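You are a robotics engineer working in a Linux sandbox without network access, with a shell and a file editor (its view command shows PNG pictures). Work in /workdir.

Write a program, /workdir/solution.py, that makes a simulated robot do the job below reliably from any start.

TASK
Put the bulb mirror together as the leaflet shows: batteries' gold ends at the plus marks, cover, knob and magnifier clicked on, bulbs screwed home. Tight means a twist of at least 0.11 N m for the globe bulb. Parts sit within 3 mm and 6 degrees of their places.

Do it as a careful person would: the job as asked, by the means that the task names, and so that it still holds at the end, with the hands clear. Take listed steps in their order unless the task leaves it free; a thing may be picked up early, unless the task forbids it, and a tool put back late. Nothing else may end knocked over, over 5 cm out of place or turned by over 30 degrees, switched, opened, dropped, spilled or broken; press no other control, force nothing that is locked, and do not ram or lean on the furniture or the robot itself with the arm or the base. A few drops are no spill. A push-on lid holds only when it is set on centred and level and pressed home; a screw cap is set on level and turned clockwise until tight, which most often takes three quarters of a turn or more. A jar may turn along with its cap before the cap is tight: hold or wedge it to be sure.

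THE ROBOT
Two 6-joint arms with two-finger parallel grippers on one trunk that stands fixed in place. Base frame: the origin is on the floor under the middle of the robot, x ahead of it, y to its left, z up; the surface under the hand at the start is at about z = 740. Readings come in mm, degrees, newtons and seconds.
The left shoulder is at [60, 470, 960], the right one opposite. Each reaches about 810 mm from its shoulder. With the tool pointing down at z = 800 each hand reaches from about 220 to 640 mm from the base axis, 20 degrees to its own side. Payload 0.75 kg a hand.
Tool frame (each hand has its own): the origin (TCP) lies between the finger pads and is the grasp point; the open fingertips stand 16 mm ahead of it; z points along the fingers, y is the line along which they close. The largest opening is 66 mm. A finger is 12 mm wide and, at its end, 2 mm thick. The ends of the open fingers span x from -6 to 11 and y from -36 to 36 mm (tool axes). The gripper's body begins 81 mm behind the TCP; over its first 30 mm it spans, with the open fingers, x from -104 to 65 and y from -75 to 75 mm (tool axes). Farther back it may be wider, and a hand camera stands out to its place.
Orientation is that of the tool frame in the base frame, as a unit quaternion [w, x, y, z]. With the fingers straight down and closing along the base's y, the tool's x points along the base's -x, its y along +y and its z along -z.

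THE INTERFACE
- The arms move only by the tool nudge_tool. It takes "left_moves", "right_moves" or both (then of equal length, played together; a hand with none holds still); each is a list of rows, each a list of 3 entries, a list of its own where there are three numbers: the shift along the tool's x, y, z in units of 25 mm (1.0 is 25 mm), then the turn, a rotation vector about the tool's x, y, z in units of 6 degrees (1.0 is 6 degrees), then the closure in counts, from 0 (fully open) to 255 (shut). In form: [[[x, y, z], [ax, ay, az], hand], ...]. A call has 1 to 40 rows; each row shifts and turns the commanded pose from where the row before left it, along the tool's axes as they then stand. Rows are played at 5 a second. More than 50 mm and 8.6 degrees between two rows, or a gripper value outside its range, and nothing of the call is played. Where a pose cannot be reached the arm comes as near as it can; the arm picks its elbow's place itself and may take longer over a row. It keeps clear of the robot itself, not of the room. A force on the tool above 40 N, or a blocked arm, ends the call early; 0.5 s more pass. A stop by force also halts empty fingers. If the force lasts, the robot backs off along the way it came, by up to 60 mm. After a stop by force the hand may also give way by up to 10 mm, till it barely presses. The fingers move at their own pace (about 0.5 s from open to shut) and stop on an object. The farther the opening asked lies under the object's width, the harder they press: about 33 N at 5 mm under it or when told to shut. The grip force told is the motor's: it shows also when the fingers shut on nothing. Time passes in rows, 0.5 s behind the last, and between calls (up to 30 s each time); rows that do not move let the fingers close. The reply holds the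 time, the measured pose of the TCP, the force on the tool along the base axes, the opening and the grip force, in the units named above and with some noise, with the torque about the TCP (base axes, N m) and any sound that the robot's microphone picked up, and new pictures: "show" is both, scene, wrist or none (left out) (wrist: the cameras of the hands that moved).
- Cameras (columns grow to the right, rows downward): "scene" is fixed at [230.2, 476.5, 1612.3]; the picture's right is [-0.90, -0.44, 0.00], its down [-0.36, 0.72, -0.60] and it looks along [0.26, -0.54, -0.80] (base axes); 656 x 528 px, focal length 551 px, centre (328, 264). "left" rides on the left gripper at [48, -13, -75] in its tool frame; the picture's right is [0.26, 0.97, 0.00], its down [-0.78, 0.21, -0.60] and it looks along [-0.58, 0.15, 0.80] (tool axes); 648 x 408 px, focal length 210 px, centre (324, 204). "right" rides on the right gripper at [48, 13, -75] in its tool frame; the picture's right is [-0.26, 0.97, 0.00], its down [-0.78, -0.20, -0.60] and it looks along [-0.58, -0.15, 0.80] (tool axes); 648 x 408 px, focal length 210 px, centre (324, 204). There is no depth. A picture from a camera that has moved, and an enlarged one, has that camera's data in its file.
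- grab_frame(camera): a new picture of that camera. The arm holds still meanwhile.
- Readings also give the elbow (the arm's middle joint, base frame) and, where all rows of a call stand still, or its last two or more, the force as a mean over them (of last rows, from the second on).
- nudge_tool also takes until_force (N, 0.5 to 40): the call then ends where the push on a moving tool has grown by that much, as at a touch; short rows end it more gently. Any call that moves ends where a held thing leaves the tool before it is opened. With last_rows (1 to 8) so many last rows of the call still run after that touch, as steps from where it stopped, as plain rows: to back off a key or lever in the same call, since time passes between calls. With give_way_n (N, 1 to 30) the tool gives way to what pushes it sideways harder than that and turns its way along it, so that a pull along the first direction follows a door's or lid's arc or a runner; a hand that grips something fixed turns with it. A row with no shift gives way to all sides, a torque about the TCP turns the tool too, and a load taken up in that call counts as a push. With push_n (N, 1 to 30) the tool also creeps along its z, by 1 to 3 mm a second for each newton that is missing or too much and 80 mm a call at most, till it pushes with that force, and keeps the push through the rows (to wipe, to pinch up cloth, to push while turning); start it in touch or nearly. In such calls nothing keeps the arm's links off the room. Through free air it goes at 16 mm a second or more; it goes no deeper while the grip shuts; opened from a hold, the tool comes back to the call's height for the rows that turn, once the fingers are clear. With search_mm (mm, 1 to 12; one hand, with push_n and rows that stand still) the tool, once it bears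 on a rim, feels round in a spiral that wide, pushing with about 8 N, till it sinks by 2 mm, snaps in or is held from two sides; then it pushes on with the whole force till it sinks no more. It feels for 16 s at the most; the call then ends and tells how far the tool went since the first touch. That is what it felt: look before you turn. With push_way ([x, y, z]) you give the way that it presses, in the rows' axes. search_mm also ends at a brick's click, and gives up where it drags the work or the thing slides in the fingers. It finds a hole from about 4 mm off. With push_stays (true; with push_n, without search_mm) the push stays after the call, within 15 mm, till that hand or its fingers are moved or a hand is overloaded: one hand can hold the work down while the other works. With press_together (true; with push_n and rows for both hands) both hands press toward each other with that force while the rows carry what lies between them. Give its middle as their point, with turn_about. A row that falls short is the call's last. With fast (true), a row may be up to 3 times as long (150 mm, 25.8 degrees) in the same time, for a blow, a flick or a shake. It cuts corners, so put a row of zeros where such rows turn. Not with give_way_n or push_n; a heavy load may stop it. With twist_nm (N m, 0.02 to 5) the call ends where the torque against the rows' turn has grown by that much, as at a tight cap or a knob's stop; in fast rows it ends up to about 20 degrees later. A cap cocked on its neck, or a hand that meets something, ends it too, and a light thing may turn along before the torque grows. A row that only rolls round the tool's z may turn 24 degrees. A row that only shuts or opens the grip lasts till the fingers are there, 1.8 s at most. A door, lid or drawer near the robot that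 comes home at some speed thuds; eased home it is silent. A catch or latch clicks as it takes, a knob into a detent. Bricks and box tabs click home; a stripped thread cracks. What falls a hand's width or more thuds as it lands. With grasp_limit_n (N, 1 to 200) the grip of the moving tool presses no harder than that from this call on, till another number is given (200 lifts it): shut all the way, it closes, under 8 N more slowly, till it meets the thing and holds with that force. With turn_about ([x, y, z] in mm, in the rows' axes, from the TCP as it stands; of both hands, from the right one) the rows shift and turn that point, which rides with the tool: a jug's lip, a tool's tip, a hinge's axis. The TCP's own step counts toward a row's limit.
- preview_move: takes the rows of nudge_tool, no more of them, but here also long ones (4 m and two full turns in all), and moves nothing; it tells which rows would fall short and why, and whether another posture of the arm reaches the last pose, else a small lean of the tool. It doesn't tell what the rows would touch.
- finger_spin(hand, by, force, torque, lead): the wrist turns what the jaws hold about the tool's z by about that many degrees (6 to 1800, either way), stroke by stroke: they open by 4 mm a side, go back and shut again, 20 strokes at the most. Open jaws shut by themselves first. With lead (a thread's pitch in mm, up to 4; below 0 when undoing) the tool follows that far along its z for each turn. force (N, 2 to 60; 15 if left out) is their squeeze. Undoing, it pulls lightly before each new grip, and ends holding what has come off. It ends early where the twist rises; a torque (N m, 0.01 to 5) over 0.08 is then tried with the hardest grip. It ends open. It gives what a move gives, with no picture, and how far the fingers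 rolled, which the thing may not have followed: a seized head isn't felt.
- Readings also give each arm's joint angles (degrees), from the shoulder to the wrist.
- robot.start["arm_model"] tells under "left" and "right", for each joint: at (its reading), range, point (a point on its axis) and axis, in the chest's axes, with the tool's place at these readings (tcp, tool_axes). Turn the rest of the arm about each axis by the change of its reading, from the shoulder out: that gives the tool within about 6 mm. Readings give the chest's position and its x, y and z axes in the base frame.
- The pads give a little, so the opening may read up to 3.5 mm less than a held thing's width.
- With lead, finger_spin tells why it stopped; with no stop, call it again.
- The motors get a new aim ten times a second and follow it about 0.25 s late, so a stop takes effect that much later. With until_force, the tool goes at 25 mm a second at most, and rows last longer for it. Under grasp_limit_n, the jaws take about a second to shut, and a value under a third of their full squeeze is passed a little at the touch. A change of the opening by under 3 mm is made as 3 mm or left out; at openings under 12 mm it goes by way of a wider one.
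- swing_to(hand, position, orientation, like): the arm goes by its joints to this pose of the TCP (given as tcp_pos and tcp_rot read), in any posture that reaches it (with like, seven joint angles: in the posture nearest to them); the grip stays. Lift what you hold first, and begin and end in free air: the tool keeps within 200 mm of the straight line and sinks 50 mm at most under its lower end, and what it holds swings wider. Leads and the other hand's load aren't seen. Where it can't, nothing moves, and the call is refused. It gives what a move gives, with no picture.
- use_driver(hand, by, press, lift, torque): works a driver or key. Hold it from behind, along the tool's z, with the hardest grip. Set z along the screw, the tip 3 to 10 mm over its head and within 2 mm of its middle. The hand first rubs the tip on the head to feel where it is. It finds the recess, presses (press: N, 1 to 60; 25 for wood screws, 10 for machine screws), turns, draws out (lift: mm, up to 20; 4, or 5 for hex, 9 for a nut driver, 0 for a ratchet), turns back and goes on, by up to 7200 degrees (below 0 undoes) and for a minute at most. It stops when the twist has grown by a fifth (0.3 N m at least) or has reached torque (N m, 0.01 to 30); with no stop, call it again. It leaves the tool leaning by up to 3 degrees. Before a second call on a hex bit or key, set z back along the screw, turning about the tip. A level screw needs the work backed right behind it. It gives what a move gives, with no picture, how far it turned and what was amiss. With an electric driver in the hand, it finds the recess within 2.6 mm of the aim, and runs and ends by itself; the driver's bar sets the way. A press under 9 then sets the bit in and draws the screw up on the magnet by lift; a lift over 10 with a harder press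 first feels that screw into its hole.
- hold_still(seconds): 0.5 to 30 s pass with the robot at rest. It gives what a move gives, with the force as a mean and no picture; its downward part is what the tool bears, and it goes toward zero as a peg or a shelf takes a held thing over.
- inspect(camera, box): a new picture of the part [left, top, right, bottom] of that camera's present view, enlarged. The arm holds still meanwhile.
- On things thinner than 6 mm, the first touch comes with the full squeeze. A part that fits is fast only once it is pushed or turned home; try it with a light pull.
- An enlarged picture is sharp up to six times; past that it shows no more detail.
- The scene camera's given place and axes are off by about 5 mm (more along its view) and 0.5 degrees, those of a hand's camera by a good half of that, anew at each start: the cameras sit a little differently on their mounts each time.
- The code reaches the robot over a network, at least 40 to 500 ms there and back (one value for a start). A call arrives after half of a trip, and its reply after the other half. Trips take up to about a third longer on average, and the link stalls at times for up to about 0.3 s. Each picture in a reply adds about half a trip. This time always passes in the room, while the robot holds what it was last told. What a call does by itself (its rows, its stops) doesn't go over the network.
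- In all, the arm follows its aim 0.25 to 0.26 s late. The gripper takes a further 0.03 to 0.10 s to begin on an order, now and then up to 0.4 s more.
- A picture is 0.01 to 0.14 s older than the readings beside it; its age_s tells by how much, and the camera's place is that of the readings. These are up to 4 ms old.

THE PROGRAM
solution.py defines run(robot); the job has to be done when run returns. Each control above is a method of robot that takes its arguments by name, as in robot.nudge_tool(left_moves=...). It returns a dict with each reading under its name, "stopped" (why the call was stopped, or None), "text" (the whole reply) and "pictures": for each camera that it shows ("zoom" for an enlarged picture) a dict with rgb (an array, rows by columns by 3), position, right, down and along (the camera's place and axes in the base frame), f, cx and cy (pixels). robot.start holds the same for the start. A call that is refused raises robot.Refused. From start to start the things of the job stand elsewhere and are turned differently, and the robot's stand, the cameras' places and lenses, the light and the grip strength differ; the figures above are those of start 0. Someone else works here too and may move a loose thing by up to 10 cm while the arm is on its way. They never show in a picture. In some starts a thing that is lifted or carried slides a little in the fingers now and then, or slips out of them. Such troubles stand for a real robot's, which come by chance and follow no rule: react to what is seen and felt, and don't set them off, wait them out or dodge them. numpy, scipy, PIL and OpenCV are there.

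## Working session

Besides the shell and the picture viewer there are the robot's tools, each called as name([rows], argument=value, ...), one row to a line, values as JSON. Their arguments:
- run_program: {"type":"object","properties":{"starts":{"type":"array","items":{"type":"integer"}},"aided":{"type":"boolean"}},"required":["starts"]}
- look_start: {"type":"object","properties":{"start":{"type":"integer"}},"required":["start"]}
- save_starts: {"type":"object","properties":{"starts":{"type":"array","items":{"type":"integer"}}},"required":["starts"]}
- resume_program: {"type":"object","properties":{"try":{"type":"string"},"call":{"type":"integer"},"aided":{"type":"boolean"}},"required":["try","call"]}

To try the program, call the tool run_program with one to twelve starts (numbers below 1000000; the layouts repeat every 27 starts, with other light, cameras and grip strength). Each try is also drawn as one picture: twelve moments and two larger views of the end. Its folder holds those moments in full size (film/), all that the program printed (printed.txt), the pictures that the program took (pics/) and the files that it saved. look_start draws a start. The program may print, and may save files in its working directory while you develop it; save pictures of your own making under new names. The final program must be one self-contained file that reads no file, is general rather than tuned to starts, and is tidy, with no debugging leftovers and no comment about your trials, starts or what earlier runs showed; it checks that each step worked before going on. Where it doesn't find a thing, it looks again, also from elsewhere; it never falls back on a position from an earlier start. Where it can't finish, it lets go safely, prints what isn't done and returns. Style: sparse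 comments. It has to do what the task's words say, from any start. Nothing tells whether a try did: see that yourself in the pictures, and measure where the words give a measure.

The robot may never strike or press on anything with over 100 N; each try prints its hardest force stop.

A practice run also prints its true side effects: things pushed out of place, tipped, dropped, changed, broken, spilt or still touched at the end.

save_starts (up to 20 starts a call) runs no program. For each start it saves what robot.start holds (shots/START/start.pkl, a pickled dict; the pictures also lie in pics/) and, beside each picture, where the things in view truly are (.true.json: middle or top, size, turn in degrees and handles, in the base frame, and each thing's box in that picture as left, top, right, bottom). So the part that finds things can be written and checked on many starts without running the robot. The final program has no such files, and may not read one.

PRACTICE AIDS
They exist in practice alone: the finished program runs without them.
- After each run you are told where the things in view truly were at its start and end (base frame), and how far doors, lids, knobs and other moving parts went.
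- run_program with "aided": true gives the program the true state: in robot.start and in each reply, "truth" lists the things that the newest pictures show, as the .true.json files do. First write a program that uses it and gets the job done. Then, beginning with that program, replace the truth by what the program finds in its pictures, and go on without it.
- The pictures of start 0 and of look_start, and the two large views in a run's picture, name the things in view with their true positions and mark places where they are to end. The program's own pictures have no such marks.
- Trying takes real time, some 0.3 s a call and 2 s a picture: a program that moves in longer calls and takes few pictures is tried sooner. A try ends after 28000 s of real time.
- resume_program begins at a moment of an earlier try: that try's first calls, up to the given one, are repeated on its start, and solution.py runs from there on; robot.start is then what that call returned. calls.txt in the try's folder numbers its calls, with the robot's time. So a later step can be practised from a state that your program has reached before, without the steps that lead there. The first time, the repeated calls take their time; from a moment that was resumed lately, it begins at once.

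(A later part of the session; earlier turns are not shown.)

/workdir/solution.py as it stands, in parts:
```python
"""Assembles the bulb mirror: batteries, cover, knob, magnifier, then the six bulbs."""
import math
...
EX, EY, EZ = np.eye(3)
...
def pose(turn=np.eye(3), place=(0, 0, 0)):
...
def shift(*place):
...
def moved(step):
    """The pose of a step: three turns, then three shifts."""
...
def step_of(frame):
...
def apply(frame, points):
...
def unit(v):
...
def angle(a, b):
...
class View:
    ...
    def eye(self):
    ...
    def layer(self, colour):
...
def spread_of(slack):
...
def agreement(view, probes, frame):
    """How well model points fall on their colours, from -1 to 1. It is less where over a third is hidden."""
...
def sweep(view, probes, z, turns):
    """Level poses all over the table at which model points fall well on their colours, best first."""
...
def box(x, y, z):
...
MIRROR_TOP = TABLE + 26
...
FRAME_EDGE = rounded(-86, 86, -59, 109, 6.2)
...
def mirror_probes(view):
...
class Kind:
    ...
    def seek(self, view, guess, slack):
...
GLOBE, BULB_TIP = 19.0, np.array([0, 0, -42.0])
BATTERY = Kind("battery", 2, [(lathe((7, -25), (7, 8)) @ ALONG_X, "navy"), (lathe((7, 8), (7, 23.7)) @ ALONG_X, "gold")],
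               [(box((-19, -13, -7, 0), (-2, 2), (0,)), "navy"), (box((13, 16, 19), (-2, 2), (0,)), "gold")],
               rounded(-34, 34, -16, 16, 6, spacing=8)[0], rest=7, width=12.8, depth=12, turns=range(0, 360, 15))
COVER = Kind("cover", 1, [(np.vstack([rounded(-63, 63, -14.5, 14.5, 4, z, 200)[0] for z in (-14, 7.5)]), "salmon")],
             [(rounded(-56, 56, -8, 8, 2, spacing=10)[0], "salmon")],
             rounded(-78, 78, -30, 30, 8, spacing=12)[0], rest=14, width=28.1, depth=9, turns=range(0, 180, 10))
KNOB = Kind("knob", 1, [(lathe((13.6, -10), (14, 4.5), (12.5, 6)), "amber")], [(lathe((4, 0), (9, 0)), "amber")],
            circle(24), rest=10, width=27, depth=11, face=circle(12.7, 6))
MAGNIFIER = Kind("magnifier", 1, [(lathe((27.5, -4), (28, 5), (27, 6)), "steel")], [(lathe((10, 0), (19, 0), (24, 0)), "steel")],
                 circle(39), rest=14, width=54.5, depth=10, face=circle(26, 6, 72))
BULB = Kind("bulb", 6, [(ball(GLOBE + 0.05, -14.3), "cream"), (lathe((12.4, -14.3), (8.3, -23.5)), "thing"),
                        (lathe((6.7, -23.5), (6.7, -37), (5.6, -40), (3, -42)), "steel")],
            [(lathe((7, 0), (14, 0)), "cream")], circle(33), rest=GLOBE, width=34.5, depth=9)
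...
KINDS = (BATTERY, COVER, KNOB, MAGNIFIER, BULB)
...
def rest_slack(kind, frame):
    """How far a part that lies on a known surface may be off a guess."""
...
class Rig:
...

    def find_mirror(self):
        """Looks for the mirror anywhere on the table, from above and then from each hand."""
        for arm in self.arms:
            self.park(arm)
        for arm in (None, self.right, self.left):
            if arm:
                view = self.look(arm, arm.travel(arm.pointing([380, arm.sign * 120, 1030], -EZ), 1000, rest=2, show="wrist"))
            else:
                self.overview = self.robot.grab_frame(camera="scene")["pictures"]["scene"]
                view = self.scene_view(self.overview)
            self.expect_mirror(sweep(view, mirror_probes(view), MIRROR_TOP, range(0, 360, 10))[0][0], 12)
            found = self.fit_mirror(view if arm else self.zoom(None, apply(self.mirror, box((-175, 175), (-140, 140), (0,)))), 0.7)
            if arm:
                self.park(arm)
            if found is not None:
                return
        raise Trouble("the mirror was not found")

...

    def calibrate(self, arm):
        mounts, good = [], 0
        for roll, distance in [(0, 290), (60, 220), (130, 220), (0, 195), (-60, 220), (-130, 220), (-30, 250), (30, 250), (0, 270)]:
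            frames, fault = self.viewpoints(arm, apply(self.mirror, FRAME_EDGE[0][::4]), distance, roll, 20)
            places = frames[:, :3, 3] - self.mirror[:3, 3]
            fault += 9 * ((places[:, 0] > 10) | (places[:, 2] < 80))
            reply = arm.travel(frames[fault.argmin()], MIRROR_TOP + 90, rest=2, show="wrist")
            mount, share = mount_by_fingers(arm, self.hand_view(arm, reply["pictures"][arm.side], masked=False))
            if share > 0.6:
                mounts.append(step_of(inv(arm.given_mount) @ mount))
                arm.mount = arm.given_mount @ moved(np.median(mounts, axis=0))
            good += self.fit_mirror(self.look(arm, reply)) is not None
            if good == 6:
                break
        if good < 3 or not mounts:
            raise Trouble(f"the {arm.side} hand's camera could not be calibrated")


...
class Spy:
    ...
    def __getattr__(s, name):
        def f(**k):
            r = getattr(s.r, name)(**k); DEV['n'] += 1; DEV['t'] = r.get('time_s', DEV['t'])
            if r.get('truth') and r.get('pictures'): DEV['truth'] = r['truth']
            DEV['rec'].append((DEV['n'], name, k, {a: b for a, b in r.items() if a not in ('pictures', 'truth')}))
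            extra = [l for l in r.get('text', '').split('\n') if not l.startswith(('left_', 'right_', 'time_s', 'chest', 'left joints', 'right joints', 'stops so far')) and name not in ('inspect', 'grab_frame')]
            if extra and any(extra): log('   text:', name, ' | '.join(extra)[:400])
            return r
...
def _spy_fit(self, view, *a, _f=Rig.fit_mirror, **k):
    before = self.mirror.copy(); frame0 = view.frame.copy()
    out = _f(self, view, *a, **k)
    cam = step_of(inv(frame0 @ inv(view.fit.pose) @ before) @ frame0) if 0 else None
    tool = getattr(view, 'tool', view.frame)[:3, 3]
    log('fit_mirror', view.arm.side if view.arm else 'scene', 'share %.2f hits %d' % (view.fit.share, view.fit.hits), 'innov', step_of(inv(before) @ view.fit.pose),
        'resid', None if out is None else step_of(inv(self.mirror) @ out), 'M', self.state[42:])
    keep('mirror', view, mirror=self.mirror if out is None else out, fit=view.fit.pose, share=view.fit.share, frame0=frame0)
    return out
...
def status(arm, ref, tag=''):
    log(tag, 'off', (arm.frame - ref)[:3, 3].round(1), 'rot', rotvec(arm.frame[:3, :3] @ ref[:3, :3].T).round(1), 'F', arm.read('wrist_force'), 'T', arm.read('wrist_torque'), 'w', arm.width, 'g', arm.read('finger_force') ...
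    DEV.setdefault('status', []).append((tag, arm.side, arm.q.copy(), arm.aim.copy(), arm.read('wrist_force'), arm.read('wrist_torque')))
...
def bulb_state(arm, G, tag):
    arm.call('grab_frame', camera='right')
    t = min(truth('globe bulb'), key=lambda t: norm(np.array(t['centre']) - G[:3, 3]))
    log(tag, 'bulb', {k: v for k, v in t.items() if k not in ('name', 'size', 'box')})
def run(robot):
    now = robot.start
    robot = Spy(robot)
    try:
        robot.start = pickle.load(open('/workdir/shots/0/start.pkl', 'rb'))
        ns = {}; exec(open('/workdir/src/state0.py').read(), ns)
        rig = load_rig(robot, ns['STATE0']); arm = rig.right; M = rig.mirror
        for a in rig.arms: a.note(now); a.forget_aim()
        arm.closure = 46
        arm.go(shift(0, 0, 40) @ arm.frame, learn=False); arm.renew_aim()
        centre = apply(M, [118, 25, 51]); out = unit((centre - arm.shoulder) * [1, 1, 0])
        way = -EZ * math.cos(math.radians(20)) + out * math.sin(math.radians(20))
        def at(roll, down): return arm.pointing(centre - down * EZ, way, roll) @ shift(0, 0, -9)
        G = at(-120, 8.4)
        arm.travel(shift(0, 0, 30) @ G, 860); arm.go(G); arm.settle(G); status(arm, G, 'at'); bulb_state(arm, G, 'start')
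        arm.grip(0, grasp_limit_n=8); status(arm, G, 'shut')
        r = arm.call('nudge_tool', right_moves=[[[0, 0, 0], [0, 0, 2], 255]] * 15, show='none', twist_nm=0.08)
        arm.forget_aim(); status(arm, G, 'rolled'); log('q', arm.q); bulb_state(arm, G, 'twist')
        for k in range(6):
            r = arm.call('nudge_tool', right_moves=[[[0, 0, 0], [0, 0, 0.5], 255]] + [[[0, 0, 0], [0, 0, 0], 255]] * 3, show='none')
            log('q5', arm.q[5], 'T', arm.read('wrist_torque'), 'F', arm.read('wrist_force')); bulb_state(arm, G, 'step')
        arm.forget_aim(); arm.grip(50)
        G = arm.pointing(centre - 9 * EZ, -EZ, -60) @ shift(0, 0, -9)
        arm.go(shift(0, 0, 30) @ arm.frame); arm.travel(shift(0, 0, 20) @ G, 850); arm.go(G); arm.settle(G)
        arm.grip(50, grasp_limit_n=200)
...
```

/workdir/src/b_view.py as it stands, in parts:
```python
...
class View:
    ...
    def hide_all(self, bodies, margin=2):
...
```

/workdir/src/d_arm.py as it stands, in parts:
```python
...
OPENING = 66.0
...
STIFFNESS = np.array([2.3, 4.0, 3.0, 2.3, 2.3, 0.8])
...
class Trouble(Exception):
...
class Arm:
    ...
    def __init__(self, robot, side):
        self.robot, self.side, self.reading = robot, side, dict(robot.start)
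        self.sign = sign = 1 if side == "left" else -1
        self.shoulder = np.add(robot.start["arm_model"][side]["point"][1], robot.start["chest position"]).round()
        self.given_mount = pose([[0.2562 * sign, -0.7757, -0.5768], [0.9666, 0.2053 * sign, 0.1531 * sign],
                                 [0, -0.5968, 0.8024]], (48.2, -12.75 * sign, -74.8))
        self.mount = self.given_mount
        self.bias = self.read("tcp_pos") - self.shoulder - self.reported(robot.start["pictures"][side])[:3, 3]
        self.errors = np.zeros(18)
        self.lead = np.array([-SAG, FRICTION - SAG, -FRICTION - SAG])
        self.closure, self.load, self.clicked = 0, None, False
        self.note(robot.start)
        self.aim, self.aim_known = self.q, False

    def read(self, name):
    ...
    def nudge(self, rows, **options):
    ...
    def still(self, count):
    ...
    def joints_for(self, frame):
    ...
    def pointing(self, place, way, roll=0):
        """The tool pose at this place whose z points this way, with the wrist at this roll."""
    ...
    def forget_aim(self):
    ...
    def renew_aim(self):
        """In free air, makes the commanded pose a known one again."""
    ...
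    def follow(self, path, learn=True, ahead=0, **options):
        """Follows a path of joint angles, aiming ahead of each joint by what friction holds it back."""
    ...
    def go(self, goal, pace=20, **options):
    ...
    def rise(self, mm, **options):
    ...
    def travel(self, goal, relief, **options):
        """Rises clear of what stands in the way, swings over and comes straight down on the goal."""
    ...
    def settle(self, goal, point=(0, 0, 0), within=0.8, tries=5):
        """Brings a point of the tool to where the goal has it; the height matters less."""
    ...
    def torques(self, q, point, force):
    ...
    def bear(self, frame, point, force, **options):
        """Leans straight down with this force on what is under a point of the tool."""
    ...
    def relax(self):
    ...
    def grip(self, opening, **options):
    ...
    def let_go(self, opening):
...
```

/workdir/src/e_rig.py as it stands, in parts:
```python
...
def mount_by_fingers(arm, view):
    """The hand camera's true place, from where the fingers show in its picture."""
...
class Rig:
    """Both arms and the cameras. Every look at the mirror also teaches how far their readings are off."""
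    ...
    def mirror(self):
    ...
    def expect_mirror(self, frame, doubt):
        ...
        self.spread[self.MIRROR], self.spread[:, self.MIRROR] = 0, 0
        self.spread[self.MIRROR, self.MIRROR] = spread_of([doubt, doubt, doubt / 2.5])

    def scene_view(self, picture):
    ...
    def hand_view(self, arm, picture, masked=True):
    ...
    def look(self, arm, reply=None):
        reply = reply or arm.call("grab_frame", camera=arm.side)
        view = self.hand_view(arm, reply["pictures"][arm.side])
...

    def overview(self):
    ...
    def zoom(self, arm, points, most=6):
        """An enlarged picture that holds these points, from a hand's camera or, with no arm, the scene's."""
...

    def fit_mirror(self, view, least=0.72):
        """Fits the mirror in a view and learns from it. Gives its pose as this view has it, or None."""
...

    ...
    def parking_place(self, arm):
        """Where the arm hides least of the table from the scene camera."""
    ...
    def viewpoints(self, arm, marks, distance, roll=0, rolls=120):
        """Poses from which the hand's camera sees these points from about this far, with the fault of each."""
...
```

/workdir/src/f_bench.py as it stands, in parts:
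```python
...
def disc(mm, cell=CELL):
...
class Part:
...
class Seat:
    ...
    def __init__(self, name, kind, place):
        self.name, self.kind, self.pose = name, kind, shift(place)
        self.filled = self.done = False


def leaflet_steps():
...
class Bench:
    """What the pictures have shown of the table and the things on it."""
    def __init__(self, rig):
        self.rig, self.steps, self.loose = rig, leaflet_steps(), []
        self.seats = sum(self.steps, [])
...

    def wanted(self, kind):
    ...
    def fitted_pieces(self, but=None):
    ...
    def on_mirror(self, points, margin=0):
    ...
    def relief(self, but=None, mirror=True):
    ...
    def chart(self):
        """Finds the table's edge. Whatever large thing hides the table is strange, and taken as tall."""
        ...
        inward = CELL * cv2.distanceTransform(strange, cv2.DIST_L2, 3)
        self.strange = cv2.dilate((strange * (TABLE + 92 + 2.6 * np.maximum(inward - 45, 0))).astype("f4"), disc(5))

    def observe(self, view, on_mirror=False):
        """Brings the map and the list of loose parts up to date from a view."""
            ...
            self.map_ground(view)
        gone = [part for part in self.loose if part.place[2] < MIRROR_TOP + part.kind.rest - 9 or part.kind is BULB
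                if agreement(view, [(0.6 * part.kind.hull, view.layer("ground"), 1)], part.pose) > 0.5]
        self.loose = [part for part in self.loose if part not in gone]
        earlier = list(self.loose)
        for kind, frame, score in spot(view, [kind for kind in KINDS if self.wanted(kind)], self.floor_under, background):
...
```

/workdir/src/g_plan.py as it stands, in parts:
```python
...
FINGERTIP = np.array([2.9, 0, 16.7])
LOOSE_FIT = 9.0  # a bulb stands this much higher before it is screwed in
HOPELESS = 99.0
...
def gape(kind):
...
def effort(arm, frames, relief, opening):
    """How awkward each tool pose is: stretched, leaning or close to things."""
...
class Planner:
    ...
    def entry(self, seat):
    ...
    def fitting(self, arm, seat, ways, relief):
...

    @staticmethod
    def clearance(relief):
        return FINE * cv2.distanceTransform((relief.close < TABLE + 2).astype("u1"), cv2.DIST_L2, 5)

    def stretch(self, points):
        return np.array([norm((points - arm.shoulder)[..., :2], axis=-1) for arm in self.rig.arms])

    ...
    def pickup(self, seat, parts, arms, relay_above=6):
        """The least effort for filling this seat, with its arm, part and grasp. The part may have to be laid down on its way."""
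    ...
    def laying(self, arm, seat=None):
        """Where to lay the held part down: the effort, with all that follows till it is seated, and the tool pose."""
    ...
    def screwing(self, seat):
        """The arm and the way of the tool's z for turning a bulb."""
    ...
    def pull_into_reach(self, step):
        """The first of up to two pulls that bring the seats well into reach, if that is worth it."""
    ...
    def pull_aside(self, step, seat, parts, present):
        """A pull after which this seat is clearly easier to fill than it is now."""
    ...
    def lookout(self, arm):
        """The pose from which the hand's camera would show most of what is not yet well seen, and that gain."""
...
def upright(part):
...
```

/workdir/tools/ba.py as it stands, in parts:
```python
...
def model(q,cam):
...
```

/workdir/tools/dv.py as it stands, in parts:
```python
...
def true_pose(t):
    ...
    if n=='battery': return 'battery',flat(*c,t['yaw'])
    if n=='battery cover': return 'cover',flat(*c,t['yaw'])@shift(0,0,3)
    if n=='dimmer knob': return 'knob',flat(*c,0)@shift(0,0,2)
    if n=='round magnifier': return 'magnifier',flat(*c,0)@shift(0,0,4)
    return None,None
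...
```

```bash
cd /workdir && cat > src/h_job.py <<'EOF'


# ---------------------------------------------------------------- the job

# How high over its seat a part passes clear, and how low it has to come to count as having entered.
CLEAR_AT = {BATTERY: 15, COVER: 20, KNOB: 11, MAGNIFIER: 11, BULB: 12}
ENTERED_AT = {BATTERY: 7, COVER: 6, KNOB: 5, MAGNIFIER: 5, BULB: 4}
THREAD_PITCH, STROKE = 2.8, 300


class Job:
    def __init__(self, robot):
        self.rig = Rig(robot)
        self.arms, self.bench = self.rig.arms, Bench(self.rig)
        self.planner = Planner(self.bench)
        self.parking = {arm: self.rig.parking_place(arm) for arm in self.arms}
        self.mirror_known, self.in_reach_for, self.worker = False, None, self.rig.right

    # moving and looking

    def park(self, arms):
        for arm in arms:
            if norm((self.parking[arm] - arm.frame)[:3, 3]) > 30:
                arm.travel(self.parking[arm], self.bench.relief())

    def move(self, arm, goal, **options):
        self.park([other for other in self.arms if other is not arm])
        self.worker = arm
        return arm.travel(goal, self.bench.relief(), **options)

    def look_from(self, arm, goal):
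        return self.rig.look(arm, self.move(arm, goal, rest=2, show="wrist"))

    def look_at(self, arm, tool, away=80):
        """Looks from a little way back of a tool pose."""
        frames = np.array([shift(0, 0, away * up) @ tool @ shift(0, 0, -away * back)
                           for back, up in ((0.85, 0.2), (0.6, 0.45), (0.3, 0.7), (0, 0.9), (0, 0.55))])
        cost = effort(arm, frames, self.bench.relief(), arm.width)
        return self.look_from(arm, frames[(cost + 0.7 * np.arange(5) - 50 * (np.arange(5) == 4) * (cost.min() >= HOPELESS)).argmin()])

    def find_mirror(self):
        """Looks for the mirror anywhere on the table, from above and then from each hand."""
        rig = self.rig
        self.park(self.arms)
        for arm in (None, *self.arms):
            view = self.look_from(arm, arm.pointing([380, arm.sign * 120, 1030], -EZ)) if arm else rig.overview()
            for guess, _ in sweep(view, mirror_probes(view), MIRROR_TOP, range(0, 360, 10))[:2]:
                rig.expect_mirror(guess, 12)
                close = rig.look(arm) if arm else rig.zoom(None, apply(guess, box((-175, 175), (-140, 140), (0,))))
                close.hide_all(self.bench.fitted_pieces())
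                if rig.fit_mirror(close) is not None:
                    self.mirror_known, self.in_reach_for = True, None
                    return
        raise Trouble("the mirror was not found")

    def sight_mirror(self, view):
        view.hide_all(self.bench.fitted_pieces(), 4)
        for doubt in (1.5, 12):
            self.rig.doubt_mirror(doubt)
            if self.rig.fit_mirror(view) is not None:
                return
        self.mirror_known = False
        raise Trouble("the mirror is not where it was")

    def calibrate(self, arm):
        rig, mounts, good = self.rig, [], 0
        for roll, distance in [(0, 290), (60, 220), (130, 220), (0, 195), (-60, 220), (-130, 220), (-30, 250), (30, 250), (0, 270)]:
            frames, fault = rig.viewpoints(arm, apply(rig.mirror, FRAME_EDGE[0][::4]), distance, roll, 20)
            places = frames[:, :3, 3] - rig.mirror[:3, 3]
            fault += 9 * ((places[:, 0] > 10) | (places[:, 2] < 80))
            reply = self.move(arm, frames[fault.argmin()], rest=2, show="wrist")
            mount, share = mount_by_fingers(arm, rig.hand_view(arm, reply["pictures"][arm.side], masked=False))
            if share > 0.6:
                mounts.append(step_of(inv(arm.given_mount) @ mount))
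                arm.mount = arm.given_mount @ moved(np.median(mounts, axis=0))
            good += rig.fit_mirror(rig.look(arm, reply)) is not None
            if good == 6:
                break
        if good < 3 or not mounts:
            self.mirror_known = False
            raise Trouble(f"the {arm.side} hand's camera could not be calibrated")
        arm.calibrated = True

    def loose(self, kind):
        return [part for part in self.bench.loose if part.kind is kind]

    def survey(self, kind=None):
        """Looks the table over: all of it, or till a part of this kind is found."""
        self.bench.sharpness[:] = 0
        for arm in sorted(self.arms, key=lambda arm: arm is not self.worker):
            arm.grip(OPENING)
            for _ in range(4):
                gain, frame = self.planner.lookout(arm)
                if gain < 0.03 or self.loose(kind):
                    break
                self.bench.observe(self.look_from(arm, frame))
        if not self.loose(kind):
            self.park(self.arms)
            self.bench.observe(self.rig.overview())
        self.bench.chart()

    def search_mirror_top(self):
        for arm in self.arms:
            arm.grip(OPENING)
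            frames, fault = self.rig.viewpoints(arm, apply(self.rig.mirror, FRAME_EDGE[0][::4]), 240)
            view = self.look_from(arm, frames[(fault + 9 * (frames[:, 2, 3] < MIRROR_TOP + 90)).argmin()])
            self.sight_mirror(view)
            self.bench.observe(view, on_mirror=True)

    def close_fit(self, arm, kind, guess, slack, hidden=()):
        """Fits a part in an enlarged picture. Gives the fit and the tool's pose."""
        view = self.rig.zoom(arm, apply(guess, kind.hull + 9 * unit(kind.hull)))
        view.hide_all(hidden)
        fits = [kind.fit([view], guess, slack, start) for start in (guess, kind.seek(view, guess, slack))]
        return max(fits, key=lambda fit: fit.share), view.tool

    def view_load(self, arm, turn, slip):
        """Measures how the part sits in the hand."""
        load = arm.load
        askew = turn if load.kind is BULB else 1.0
        axes = np.kron(np.eye(2), load.pose[:3, :3])
        slack = axes.T @ spread_of([askew, turn, askew, slip, 0.3, slip]) @ axes
        fit, tool = self.close_fit(arm, load.kind, arm.frame @ load.pose, slack)
        if fit.share > 0.5:
            load.pose = inv(tool) @ fit.pose

    # handling

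    def grab(self, arm, grasp, width):
        """Comes down round a thing and grips it."""
        opening = arm.width
        arm.go(shift(0, 0, 5) @ grasp, learn=False)
        if (arm.frame - grasp)[2, 3] < 10:
            arm.settle(grasp, within=1.2, tries=3)
        if (arm.frame - grasp)[2, 3] < 3.5:
            arm.grip(0, grasp_limit_n=200)
            if abs(arm.width - width) < 3.5:
                return
            arm.grip(opening)
        arm.rise(35)
        raise Trouble(f"the {arm.side} hand missed its grip")

    def pull_mirror(self, arm, tools, _):
        """Slides the mirror over the table by one of its empty sockets."""
        tools = inv(self.rig.mirror) @ tools
        before = self.rig.mirror
        arm.grip(gape(KNOB))
        self.sight_mirror(self.look_at(arm, before @ tools[0]))
        if norm((self.rig.mirror - before)[:3, 3]) > 10:
            return
        tools = self.rig.mirror @ tools
        self.move(arm, shift(0, 0, 25) @ tools[0])
        self.grab(arm, tools[0], 24)
        start, path = arm.frame, arm.joints_for(tools[1:])
        drag = 8 * unit((tools[-1] - tools[0])[:3, 3])
        ahead = np.array([min(1, n / 4) * arm.torques(q, (0, 0, 0), drag) / STIFFNESS for n, q in enumerate(path, 1)])
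        arm.follow(path, learn=False, ahead=ahead)
        arm.relax()
        arm.grip(gape(KNOB))
        self.rig.expect_mirror(arm.frame @ inv(start) @ self.rig.mirror, 10)
        self.sight_mirror(self.look_at(arm, arm.frame))

    def fetch(self, step, seat):
        kind, bench = seat.kind, self.bench
        if not self.loose(kind):
            self.survey(kind)
        if not self.loose(kind):
            self.search_mirror_top()
        if not self.loose(kind):
            raise Trouble(f"no {kind.name} was found")
        cost, arm, part, grasp = self.planner.pickup(seat, self.loose(kind), self.arms)
        pull = cost > 11 and bench.wanted(BULB) and self.planner.pull_aside(step, seat, self.loose(kind), cost)
        if pull:
            return self.pull_mirror(*pull)
        if cost >= HOPELESS:
            raise Trouble(f"no {kind.name} can be reached")
        arm.grip(OPENING)
        place = part.place
        bench.observe(self.look_at(arm, grasp), bench.on_mirror(place))
        if part not in bench.loose or part.kind is not kind or norm(part.place - place) > 25:
            return
        try:
            self.pick_up(arm, part, seat)
        except Trouble:
            if part in bench.loose and len(part.failed_grasps) > 2:
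                bench.loose.remove(part)
            raise

    def pick_up(self, arm, part, seat):
        kind, bench = part.kind, self.bench
        others = [apply(other.pose, points) for other in bench.loose if other is not part for points, _ in other.kind.pieces]
        fit, _ = self.close_fit(arm, kind, part.pose, rest_slack(kind, part.pose), others)
        if fit.share < 0.45:
            bench.loose.remove(part)
            raise Trouble(f"the {kind.name} is not where it was")
        part.pose = fit.pose
        cost, _, _, grasp = self.planner.pickup(seat, [part], [arm])
        part.failed_grasps.append(grasp)
        if cost >= HOPELESS:
            raise Trouble(f"the {kind.name} cannot be reached")
        arm.grip(gape(kind))
        view = self.look_from(arm, shift(0, 0, 30) @ grasp)
        if bench.is_gone(part, view):
            bench.loose.remove(part)
            raise Trouble(f"the {kind.name} has been moved")
        self.grab(arm, grasp, kind.width)
        held = inv(grasp) @ upright(part)
        held[[0, 2], 3] = (inv(arm.frame) @ part.pose)[[0, 2], 3]
        bench.loose.remove(part)
        arm.load = Part(kind, held)
        arm.rise(35, rest=2)
        self.view_load(arm, 10 if kind is BULB else 3, 2)

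    def lay_down(self, arm, tool):
        load = arm.load
        self.move(arm, shift(0, 0, 10) @ tool)
        arm.go(tool, pace=4, learn=False)
        arm.let_go(gape(load.kind))
        self.bench.loose.append(Part(load.kind, arm.frame @ load.pose))
        arm.rise(35)

    def insert(self, arm, seat):
        """Sets the held part into its seat, or lays it down to be taken in a better way."""
        kind, load = seat.kind, arm.load

        def plan():
            cost, frames = self.planner.fitting(arm, seat, load.pose[None], self.bench.relief())
            return cost[0] + 3 * len(load.failed_grasps), frames[0]

        cost, goal = plan()
        if cost > 5:
            other, spot = self.planner.laying(arm, seat)
            if other < cost or cost >= HOPELESS:
                return self.lay_down(arm, spot)
        self.sight_mirror(self.look_at(arm, goal, 65))
        self.view_load(arm, 6, 2.5)
        cost, goal = plan()
        if cost >= HOPELESS:
            return
        point = apply(load.pose, BULB_TIP * (kind is BULB))

        def height():
            return (apply(arm.frame, point) - apply(goal, point))[2]

        self.move(arm, shift(0, 0, CLEAR_AT[kind] + 5) @ goal)
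        arm.settle(shift(0, 0, CLEAR_AT[kind]) @ goal, point)
        arm.clicked = False
        arm.go(goal, pace=4, learn=False)
        arm.bear(shift(0, 0, height()) @ goal, point, 2 if kind is BULB else 6)
        if height() > ENTERED_AT[kind] and not arm.clicked:
            arm.nudge(arm.still(3), push_n=5 if kind is BULB else 10, search_mm=5, push_way=(-arm.frame[2, :3]).tolist())
            arm.forget_aim()
        if height() > ENTERED_AT[kind] and not arm.clicked:
            load.failed_grasps.append(goal)
            arm.rise(25)
            raise Trouble(f"{seat.name} did not enter")
        if kind is not BULB and not arm.clicked:
            arm.bear(shift(0, 0, height()) @ goal, point, 12)
        arm.relax()
        arm.let_go(kind.width + 10)
        seat.filled, seat.clicked, seat.tool = True, arm.clicked, inv(self.rig.mirror) @ goal
        seat.arm = arm
        arm.rise(25)

    def inspect_seat(self, arm, seat, tool):
        """How far the part in this seat is off its place. One that is not in it is taken for loose again."""
        arm.grip(OPENING)
        self.sight_mirror(self.look_at(arm, tool, 65))
        kind, place = seat.kind, self.rig.mirror @ seat.pose
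        guess = shift(0, 0, LOOSE_FIT / 2 if kind is BULB else 1) @ place
        fit, _ = self.close_fit(arm, kind, guess, (3, 3, 2, 1.5, 1.5, 4), self.bench.fitted_pieces(but=seat) * (kind is BULB))
        miss = (inv(place) @ fit.pose)[:3, 3]
        if not seat.clicked and (fit.share < 0.4 or norm(miss[:2]) > 5):
            seat.filled = False
            if fit.share >= 0.4:
                self.bench.loose.append(Part(kind, fit.pose))
            raise Trouble(f"{seat.name} is not in its seat")
        return miss

    def press_home(self, seat):
        arm, kind = seat.arm, seat.kind
        if not seat.clicked:
            top = self.rig.mirror @ seat.pose @ shift(0, 0, kind.hull[:, 2].max())
            tool = pose((self.rig.mirror @ seat.tool)[:3, :3], top[:3, 3]) @ shift(-FINGERTIP)
            arm.grip(0)
            self.move(arm, shift(0, 0, 12) @ tool)
            arm.settle(shift(0, 0, 8) @ tool, FINGERTIP, 1.2, 2)
            arm.go(tool, pace=4, learn=False)
            arm.clicked = False
            for force in (8, 14, 19, 24):
                if arm.bear(shift(0, 0, (arm.frame - tool)[2, 3]) @ tool, FINGERTIP, force)["stopped"] or arm.clicked:
                    break
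            seat.clicked = arm.clicked
            arm.rise(25)
        miss = self.inspect_seat(arm, seat, self.rig.mirror @ seat.tool)
        seat.presses += 1
        seat.done = seat.clicked or (seat.presses > 1 and norm(miss) < 2)
        if not seat.done:
            raise Trouble(f"{seat.name} did not click")

    def screw_home(self, seat):
        """Rolls the bulb down with a light grip, stroke by stroke, and tightens it."""
        arm, way = self.planner.screwing(seat)

        def tool(roll, height):
            return arm.pointing(apply(self.rig.mirror @ seat.pose, height * EZ), way, roll) @ shift(0, 0, -9)

        def take(roll, height, force):
            arm.renew_aim()
            if abs(roll - arm.q[5]) > 3:
                arm.roll(roll - arm.q[5])
            arm.settle(tool(roll, height), within=1.5, tries=2)
            arm.grip(0, grasp_limit_n=force)
            if abs(arm.width - BULB.width) > 3.5:
                raise Trouble(f"{seat.name} could not be gripped")

        def tighten():
            # With the closing line in the plane of the tool's lean, the pads add no twist of their own.
            roll = max(range(-140, 111, 10), key=lambda roll: abs(tool(roll + 18, 0)[2, 1]) - abs(roll - arm.q[5]) / 4000)
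            take(roll, 0, 20)
            stop = arm.roll(36, pace=4, rest=3, twist_nm=0.33)["stopped"]
            tight = "torque" in stop if stop else -arm.read("wrist_torque") @ arm.frame[:3, 2] > 0.22
            arm.grip(48)
            return tight

        first = -STROKE / 2
        height = np.clip(self.inspect_seat(arm, seat, tool(-60, LOOSE_FIT))[2], 0, LOOSE_FIT)
        arm.grip(48)
        self.move(arm, tool(first, height + 5))
        for _ in range(8):
            take(first, max(height - 1, 0), 9)
            stop = arm.roll(STROKE, 24 if height > 2.5 else 14, twist_nm=0.07 + 0.1 * norm(way[:2]))["stopped"]
            height -= THREAD_PITCH * (arm.q[5] - first) / 360
            arm.grip(48)
            if (stop or height < -1) and tighten():
                seat.done = self.inspect_seat(arm, seat, tool(np.clip(arm.q[5], -90, 90), 0))[2] < 3.5
                break
        if not seat.done:
            raise Trouble(f"{seat.name} did not screw home")

    # the order of work

    def advance(self, step):
        """Does the next thing that this step needs."""
        if not self.mirror_known:
            return self.find_mirror()
        for arm in self.arms:
            if not arm.calibrated:
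                return self.calibrate(arm)
        if not self.bench.charted:
            return self.survey()
        seat = max((seat for seat in step if not seat.done),
                   key=lambda seat: (seat.filled, self.planner.stretch(self.planner.entry(seat)[:3, 3]).min()))
        if seat.filled:
            return self.screw_home(seat) if seat.kind is BULB else self.press_home(seat)
        if self.worker.load:
            return self.insert(self.worker, seat)
        pull = self.in_reach_for is not step and self.planner.pull_into_reach(step)
        if pull:
            return self.pull_mirror(*pull)
        self.in_reach_for = step
        return self.fetch(step, seat)

    def complete(self, step):
        troubles = 0
        for _ in range(20 + 15 * len(step)):
            if all(seat.done for seat in step) or troubles > 6 + 3 * len(step):
                break
            try:
                self.advance(step)
            except (Trouble, self.rig.robot.Refused) as trouble:
                print(f"{trouble}; trying again")
                troubles += 1
                self.free_hands()
        return all(seat.done for seat in step)

    def free_hands(self):
        for arm in self.arms:
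            if arm.closure == 255 and not arm.load:
                arm.grip(arm.width + 12)

    def withdraw(self):
        for arm in sorted(self.arms, key=lambda arm: arm is not self.worker):
            for _ in range(3):
                try:
                    if arm.load:
                        self.lay_down(arm, self.planner.laying(arm)[1])
                    self.park([arm])
                    break
                except (Trouble, self.rig.robot.Refused) as trouble:
                    print(trouble)

    def work(self):
        for step in self.bench.steps:
            if not self.complete(step):
                break
        self.withdraw()
        left = [seat.name for seat in self.bench.seats if not seat.done]
        print("Not done: " + ", ".join(left) if left else "The bulb mirror is put together.")


def run(robot):
    Job(robot).work()
EOF
python - <<'EOF'
s=open('src/d_arm.py').read()
s=s.replace("        self.errors = np.zeros(18)\n","        self.errors, self.calibrated = np.zeros(18), False\n")
open('src/d_arm.py','w').write(s)
s=open('src/e_rig.py').read()
s=s.replace('''        self.spread[self.MIRROR, self.MIRROR] = spread_of([doubt, doubt, doubt / 2.5])
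''','''        self.doubt_mirror(doubt)

    def doubt_mirror(self, mm):
        self.spread[self.MIRROR, self.MIRROR] += spread_of([mm, mm, mm / 2.5])
''')
open('src/e_rig.py','w').write(s)
s=open('src/f_bench.py').read()
s=s.replace("        self.filled = self.done = False\n","        self.filled = self.clicked = self.done = False\n        self.arm, self.tool, self.presses = None, None, 0\n")
s=s.replace("self.rig, self.steps, self.loose = rig, leaflet_steps(), []","self.rig, self.steps, self.loose, self.charted = rig, leaflet_steps(), [], False")
s=s.replace(".astype(\"f4\"), disc(5))\n",".astype(\"f4\"), disc(5))\n        self.charted = True\n")
a=s.index("        gone = [part"); b=s.index("        earlier = list")
s=s[:a]+"        self.loose = [part for part in self.loose if not self.is_gone(part, view)]\n"+s[b:]
s=s.replace('''    def observe(self''','''    @staticmethod
    def is_gone(part, view):
        return agreement(view, [(0.6 * part.kind.hull, view.layer("ground"), 1)], part.pose) > 0.5

    def observe(self''')
open('src/f_bench.py','w').write(s)
EOF
cat > src/dev.py <<'EOF'


# ---- development harness (not part of the final program)
import pickle, time, traceback, sys, builtins
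np.set_printoptions(precision=1, suppress=True, linewidth=220)
_LOG = open('log.txt', 'w')
def log(*a):
    _LOG.write(re.sub(r' +', ' ', f'[{DEV["n"]} {DEV["t"]:.0f}] ' + ' '.join(map(str, a))).replace('[ ', '[') + '\n'); _LOG.flush()
def print(*a):
    log('PRINT', *a); DEV['prints'] += 1
    if DEV['prints'] < 4 or 'again' not in str(a[0]): builtins.print(*a)
DEV = dict(n=0, t=0, rec=[], truth=[], views=[], prints=0, job=None, act='')
class Spy:
    def __init__(s, robot): s.start = robot.start; DEV['truth'] = robot.start.get('truth', [])
    @property
    def Refused(s): return _ROBOT.Refused
    def __getattr__(s, name):
        if name.startswith('__'): raise AttributeError(name)
        def f(**k):
            try: r = getattr(_ROBOT, name)(**k)
            finally: DEV['n'] += 1
            DEV['t'] = r.get('time_s', DEV['t'])
            if r.get('truth') and r.get('pictures'): DEV['truth'] = r['truth']
            DEV['rec'].append((DEV['n'], name, k, {a: b for a, b in r.items() if a not in ('pictures', 'truth')}))
            extra = [l for l in r.get('text', '').split('\n') if not l.startswith(('left_', 'right_', 'time_s', 'chest', 'left joints', 'right joints', 'stops so far')) and name not in ('inspect', 'grab_frame')]
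            if extra and any(extra): log(' text:', name, ' | '.join(extra).replace('; the commanded pose is now the measured one', '')[:260])
            return r
        return f
def keep(tag, view, **more):
    DEV['views'].append(dict(tag=tag, act=DEV['act'], n=DEV['n'], rgb=cv2.imencode('.png', view.raw)[1], frame=view.frame.copy(), f=view.f, centre=view.centre, balance=view.balance,
        free=cv2.imencode('.png', (view.free * 255).astype('u1'))[1], tool=getattr(view, 'tool', None), side=view.arm.side if getattr(view, 'arm', None) else 'scene',
        width=view.arm.width if getattr(view, 'arm', None) else None, truth=DEV['truth'], **more))
def dump():
    pickle.dump({k: v for k, v in DEV.items() if k != 'job'}, open('dev.pkl', 'wb'))
def truth(name): return [t for t in DEV['truth'] if name == t['name']]
TRUE_NAME = dict(battery='battery', cover='battery cover', knob='dimmer knob', magnifier='round magnifier', bulb='globe bulb')
def true_miss(kind, T):
    c = apply(T, {BULB: (0, 0, -11.5), COVER: (0, 0, -3), KNOB: (0, 0, -2), MAGNIFIER: (0, 0, -4)}.get(kind, (0, 0, 0)))
    t = min(truth(TRUE_NAME[kind.name]), key=lambda t: norm(t['centre'] - c), default=None)
    return 'no truth' if t is None else f"true-est {t['centre'] - c} tilt {t['tilt']}/{angle(T[:3, 2], EZ):.0f}"
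def wrap_method(cls, name):
    def deco(f):
        orig = getattr(cls, name); setattr(cls, name, lambda self, *a, **k: f(orig, self, *a, **k))
    return deco
@wrap_method(Rig, 'fit_mirror')
def _(orig, self, view, *a, **k):
    before = self.mirror.copy(); frame0 = view.frame.copy()
    out = orig(self, view, *a, **k); t = truth('bulb mirror')
    log(' mirror', view.arm.side[0] if view.arm else 'scene', 'share %.2f hits %d' % (view.fit.share, view.fit.hits), 'innov', step_of(inv(before) @ view.fit.pose),
        'M', self.state[42:], 'true', [*t[0]['centre'][:2], t[0]['yaw']] if t else '')
    keep('mirror', view, mirror=self.mirror if out is None else out, fit=view.fit.pose, share=view.fit.share, frame0=frame0)
    return out
@wrap_method(Rig, 'zoom')
def _(orig, self, *a, **k):
    DEV['zoom'] = v = orig(self, *a, **k); return v
@wrap_method(Job, 'close_fit')
def _(orig, self, arm, kind, guess, slack, *a, **k):
    fit, tool = orig(self, arm, kind, guess, slack, *a, **k); v = DEV.pop('zoom')
    keep('part', v, kind=kind.name, guess=guess, slack=slack, fit=fit.pose, share=fit.share, held=bool(arm.load))
    log(' fit', kind.name, 'held' if arm.load else '', 'share %.2f hits %d' % (fit.share, fit.hits), 'change', step_of(inv(guess) @ fit.pose), true_miss(kind, fit.pose))
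    return fit, tool
@wrap_method(Bench, 'observe')
def _(orig, self, view, *a, **k):
    keep('observe', view, mirror=self.rig.mirror); orig(self, view, *a, **k)
    log(' loose', ' '.join(f'{p.kind.name[:2]}({p.place[0]:.0f},{p.place[1]:.0f})' for p in self.loose))
@wrap_method(Planner, 'pickup')
def _(orig, self, seat, parts, arms, *a):
    r = orig(self, seat, parts, arms, *a)
    if not a: log(' pickup', seat.name, 'cost %.1f' % r[0], r[1].side, r[2].place, 'tilt %.0f' % angle(r[3][:3, 2], -EZ), 'q', r[1].joints_for(r[3]).round())
    return r
def status(arm, ref, tag='', point=(0, 0, 0)):
    log(' ' + tag, 'off', apply(arm.frame, point) - apply(ref, point), 'F', arm.read('wrist_force'), 'w', arm.width)
@wrap_method(Arm, 'bear')
def _(orig, self, frame, point, force, **k):
    DEV['seat_z'] = z = apply(self.frame, point)[2]; r = orig(self, frame, point, force, **k); status(self, frame, f'bear{force} from z {z:.1f}', point); return r
@wrap_method(Arm, 'settle')
def _(orig, self, goal, point=(0, 0, 0), *a, **k):
    n = DEV['n']; orig(self, goal, point, *a, **k)
    if DEV['act'] != 'screw_home': status(self, goal, f'settle x{DEV["n"] - n} z {apply(goal, point)[2]:.1f} elbow {self.q[2]:.0f} tilt {angle(goal[:3, 2], -EZ):.0f}', point)
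@wrap_method(Arm, 'roll')
def _(orig, self, degrees, *a, **k):
    q = self.q[5]; r = orig(self, degrees, *a, **k)
    if 'twist_nm' in k: log(' rolled %.0f of %.0f' % (self.q[5] - q, degrees), 'twist %.2f' % (-self.read('wrist_torque') @ self.frame[:3, 2]), 'g', self.read('finger_force'), 'tilt %.0f' % angle(self.frame[:3, 2], -EZ))
    return r
for _name in ('find_mirror', 'calibrate', 'survey', 'search_mirror_top', 'pull_mirror', 'fetch', 'lay_down', 'insert', 'press_home', 'screw_home'):
    @wrap_method(Job, _name)
    def _(orig, self, *a, _name=_name, **k):
        DEV['act'] = _name
        log(_name.upper(), *[getattr(x, 'name', None) or getattr(x, 'side', None) or (x if np.shape(x) == (3,) and _name == 'pull_mirror' else '') for x in a if not isinstance(x, list)])
        return orig(self, *a, **k)
class _P(pickle.Pickler):
    def persistent_id(self, o):
        if isinstance(o, Kind): return ('kind', o.name)
        if isinstance(o, type) and o.__name__ in ('Job', 'Rig', 'Arm', 'Bench', 'Planner', 'Part', 'Seat', 'Spy'): return ('class', o.__name__)
        if isinstance(o, Spy): return ('spy', '')
class _U(pickle.Unpickler):
    def persistent_load(self, p):
        return {k.name: k for k in KINDS}[p[1]] if p[0] == 'kind' else _SPY if p[0] == 'spy' else globals()[p[1]]
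def _shallow(o): return dict(cls=type(o).__name__, d=o.__dict__)
_P.reducer_override = lambda self, o: (object.__new__, (type(o),), o.__dict__) if type(o).__name__ in ('Job', 'Rig', 'Arm', 'Bench', 'Planner', 'Part', 'Seat') else NotImplemented
@wrap_method(Job, 'advance')
def _(orig, self, step):
    for arm in self.arms: arm.reading = {k: v for k, v in arm.reading.items() if k not in ('pictures', 'truth')}
    with open(f'ck_{DEV["n"]}.pkl', 'wb') as f: _P(f).dump(self)
    if DEV.get('stop') and DEV['stop'](self): raise KeyboardInterrupt
    return orig(self, step)
def dev_run(robot, resume=None, stop=None, patch=None):
    global _ROBOT, _SPY
    _ROBOT, _SPY = robot, Spy(robot); DEV['stop'] = stop
    try:
        if resume:
            _SPY.start = pickle.load(open(f'/workdir/runs/{resume[0]}/start.pkl', 'rb'))
            job = _U(open(f'/workdir/runs/{resume[0]}/ck_{resume[1]}.pkl', 'rb')).load(); DEV['n'] = resume[1]
            job.rig.left.errors, job.rig.right.errors = job.rig.state[Rig.LEFT], job.rig.state[Rig.RIGHT]
        else: job = Job(_SPY)
        pickle.dump(_SPY.start, open('start.pkl', 'wb'))
        if patch: patch(job)
        job.work()
    except KeyboardInterrupt: log('STOPPED')
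    except Exception: log(traceback.format_exc()); builtins.print(traceback.format_exc())
    DEV['stop'] = None; log('END'); dump()
EOF
cat > build.sh <<'EOF'
#!/bin/bash
# usage: build.sh dev ['resume=("018_start0",98), stop=lambda job: ...'] | exp [name] | final
cd /workdir
case $1 in
 exp) cat src/[a-w]_*.py src/dev.py src/${2:-exp}.py > solution.py;;
 dev) (cat src/[a-w]_*.py src/dev.py; printf 'def run(robot):\n    dev_run(robot, %s)\n' "$2") > solution.py;;
 final) cat src/[a-w]_*.py > solution.py;;
esac
python -c "import ast;ast.parse(open('solution.py').read())"
EOF
./build.sh dev 'stop=lambda job: job.bench.seats[5].done or job.bench.seats[6].done or job.bench.seats[7].done or DEV["prints"] > 5'; python -m pyflakes solution.py 2>/dev/null | head
```

```text
(no output)
```

run_program(starts=[0,7,8], aided=true)

```text
start 0: the program ran to its end; ended at 610 s after 298 calls; force stops 0; side effects: none; picture: runs/019_start0/film.png
truly, at the start (base frame, mm): bulb mirror middle [525.0, -100.0, 762.0], turned -90.0 degrees; battery middle [347.0, 133.0, 747.0], turned -170.0 degrees; battery middle [491.0, 73.0, 747.0], turned 1.0 degrees; battery cover middle [437.0, 219.0, 756.0], turned 106.0 degrees; dimmer knob middle [386.0, -294.0, 748.0], turned -58.0 degrees; round magnifier middle [506.0, -521.0, 755.0], turned 7.0 degrees; globe bulb middle [526.0, 309.0, 762.0], turned 63.0 degrees; globe bulb middle [595.0, 297.0, 760.0], turned 105.0 degrees; globe bulb middle [587.0, 152.0, 775.0], turned -85.0 degrees; globe bulb middle [543.0, -378.0, 760.0], turned -85.0 degrees; globe bulb middle [521.0, -449.0, 760.0], turned -173.0 degrees; globe bulb middle [580.0, -515.0, 775.0], turned -85.0 degrees; battery tray middle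 [536.0, 213.0, 749.0], turned -85.0 degrees
truly, at the end (base frame, mm): bulb mirror middle [398.0, -124.0, 762.0], turned -95.0 degrees; battery cover middle [309.0, -86.0, 777.0], turned 85.0 degrees; dimmer knob middle [298.0, -200.0, 774.0], turned -37.0 degrees; round magnifier middle [378.0, -166.0, 777.0], turned 31.0 degrees; globe bulb middle [529.0, 308.0, 761.0], turned 9.0 degrees; globe bulb middle [594.0, 297.0, 760.0], turned 106.0 degrees; globe bulb middle [499.0, -15.0, 797.0], turned -114.0 degrees; globe bulb middle [580.0, -515.0, 775.0], turned -85.0 degrees; battery tray middle [536.0, 213.0, 749.0], turned -85.0 degrees; mirror leaflet middle [846.0, -89.0, 873.0], turned -91.0 degrees
the battery has been moved; trying again

start 7: the program ran to its end; ended at 541 s after 281 calls; force stops 0; side effects: none; picture: runs/019_start7/film.png
truly, at the start (base frame, mm): bulb mirror middle [525.0, -100.0, 762.0], turned -112.0 degrees; battery middle [461.0, 357.0, 747.0], turned 150.0 degrees; battery middle [343.0, 162.0, 747.0], turned -145.0 degrees; battery cover middle [420.0, 215.0, 756.0], turned -90.0 degrees; dimmer knob middle [468.0, -328.0, 753.0], turned 30.0 degrees; round magnifier middle [416.0, -470.0, 755.0], turned -30.0 degrees; globe bulb middle [602.0, 282.0, 760.0], turned -180.0 degrees; globe bulb middle [533.0, 209.0, 765.0], turned -172.0 degrees; globe bulb middle [579.0, 134.0, 760.0], turned -107.0 degrees; globe bulb middle [576.0, -370.0, 760.0], turned -80.0 degrees; globe bulb middle [558.0, -410.0, 775.0], turned -88.0 degrees; globe bulb middle [628.0, -456.0, 761.0], turned 65.0 degrees; battery tray middle [515.0, 215.0, 749.0], turned -90.0 degrees
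truly, at the end (base frame, mm): bulb mirror middle [404.0, -65.0, 762.0], turned -86.0 degrees; battery cover middle [310.0, -42.0, 777.0], turned -86.0 degrees; dimmer knob middle [319.0, -156.0, 774.0], turned 44.0 degrees; round magnifier middle [392.0, -110.0, 777.0], turned 35.0 degrees; globe bulb middle [601.0, 290.0, 760.0], turned 127.0 degrees; globe bulb middle [485.0, 60.0, 797.0], turned 158.0 degrees; globe bulb middle [579.0, 134.0, 760.0], turned -109.0 degrees; globe bulb middle [576.0, -370.0, 760.0], turned -80.0 degrees; globe bulb middle [558.0, -410.0, 775.0], turned -88.0 degrees; globe bulb middle [628.0, -456.0, 761.0], turned 65.0 degrees; battery tray middle [515.0, 215.0, 749.0], turned -90.0 degrees; mirror leaflet middle [829.0, -62.0, 873.0], turned -97.0 degrees; bulb tray middle [513.0, -412.0, 749.0], turned -88.0 degrees

start 8: the program ran to its end; ended at 589 s after 329 calls; force stops 0; side effects: none; picture: runs/019_start8/film.png
truly, at the start (base frame, mm): bulb mirror middle [524.0, -127.0, 762.0], turned -5.0 degrees; battery middle [488.0, 352.0, 747.0], turned 86.0 degrees; battery middle [419.0, 285.0, 752.0], turned -77.0 degrees; battery cover middle [353.0, 137.0, 751.0], turned -104.0 degrees; dimmer knob middle [445.0, -362.0, 753.0], turned 141.0 degrees; round magnifier middle [355.0, -438.0, 750.0], turned 170.0 degrees; globe bulb middle [560.0, 280.0, 775.0], turned -90.0 degrees; globe bulb middle [522.0, 200.0, 760.0], turned 22.0 degrees; globe bulb middle [549.0, 99.0, 758.0], turned -157.0 degrees; globe bulb middle [595.0, -314.0, 760.0], turned 130.0 degrees; globe bulb middle [583.0, -394.0, 775.0], turned -84.0 degrees; globe bulb middle [482.0, -464.0, 760.0], turned 116.0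 degrees; battery tray middle [515.0, 215.0, 749.0], turned -90.0 degrees
truly, at the end (base frame, mm): bulb mirror middle [406.0, -155.0, 761.0], turned 4.0 degrees; battery cover middle [382.0, -249.0, 776.0], turned 4.0 degrees; dimmer knob middle [496.0, -241.0, 774.0], turned 173.0 degrees; round magnifier middle [450.0, -168.0, 776.0], turned -156.0 degrees; globe bulb middle [282.0, -73.0, 795.0], turned -156.0 degrees; globe bulb middle [520.0, 203.0, 760.0], turned 60.0 degrees; globe bulb middle [549.0, 99.0, 758.0], turned -158.0 degrees; globe bulb middle [595.0, -314.0, 760.0], turned 130.0 degrees; globe bulb middle [583.0, -394.0, 775.0], turned -84.0 degrees; globe bulb middle [482.0, -464.0, 760.0], turned 116.0 degrees; battery tray middle [515.0, 215.0, 749.0], turned -90.0 degrees; bulb tray middle [538.0, -399.0, 749.0], turned -84.0 degrees; blue pyjama top middle [693.0, 529.0, 776.0], its own corners (two of the hem, then the upper outer ends) [[614.0, 525.0, 745.0], [686.0, 533.0, 745.0], [742.0, 431.0, 745.0], [638.0, 606.0, 745.0]], the middle of its top edge [777.0, 506.0, 749.0], 20% lying open; wash tub middle [690.0, 520.0, 785.0], turned -90.0 degrees
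```

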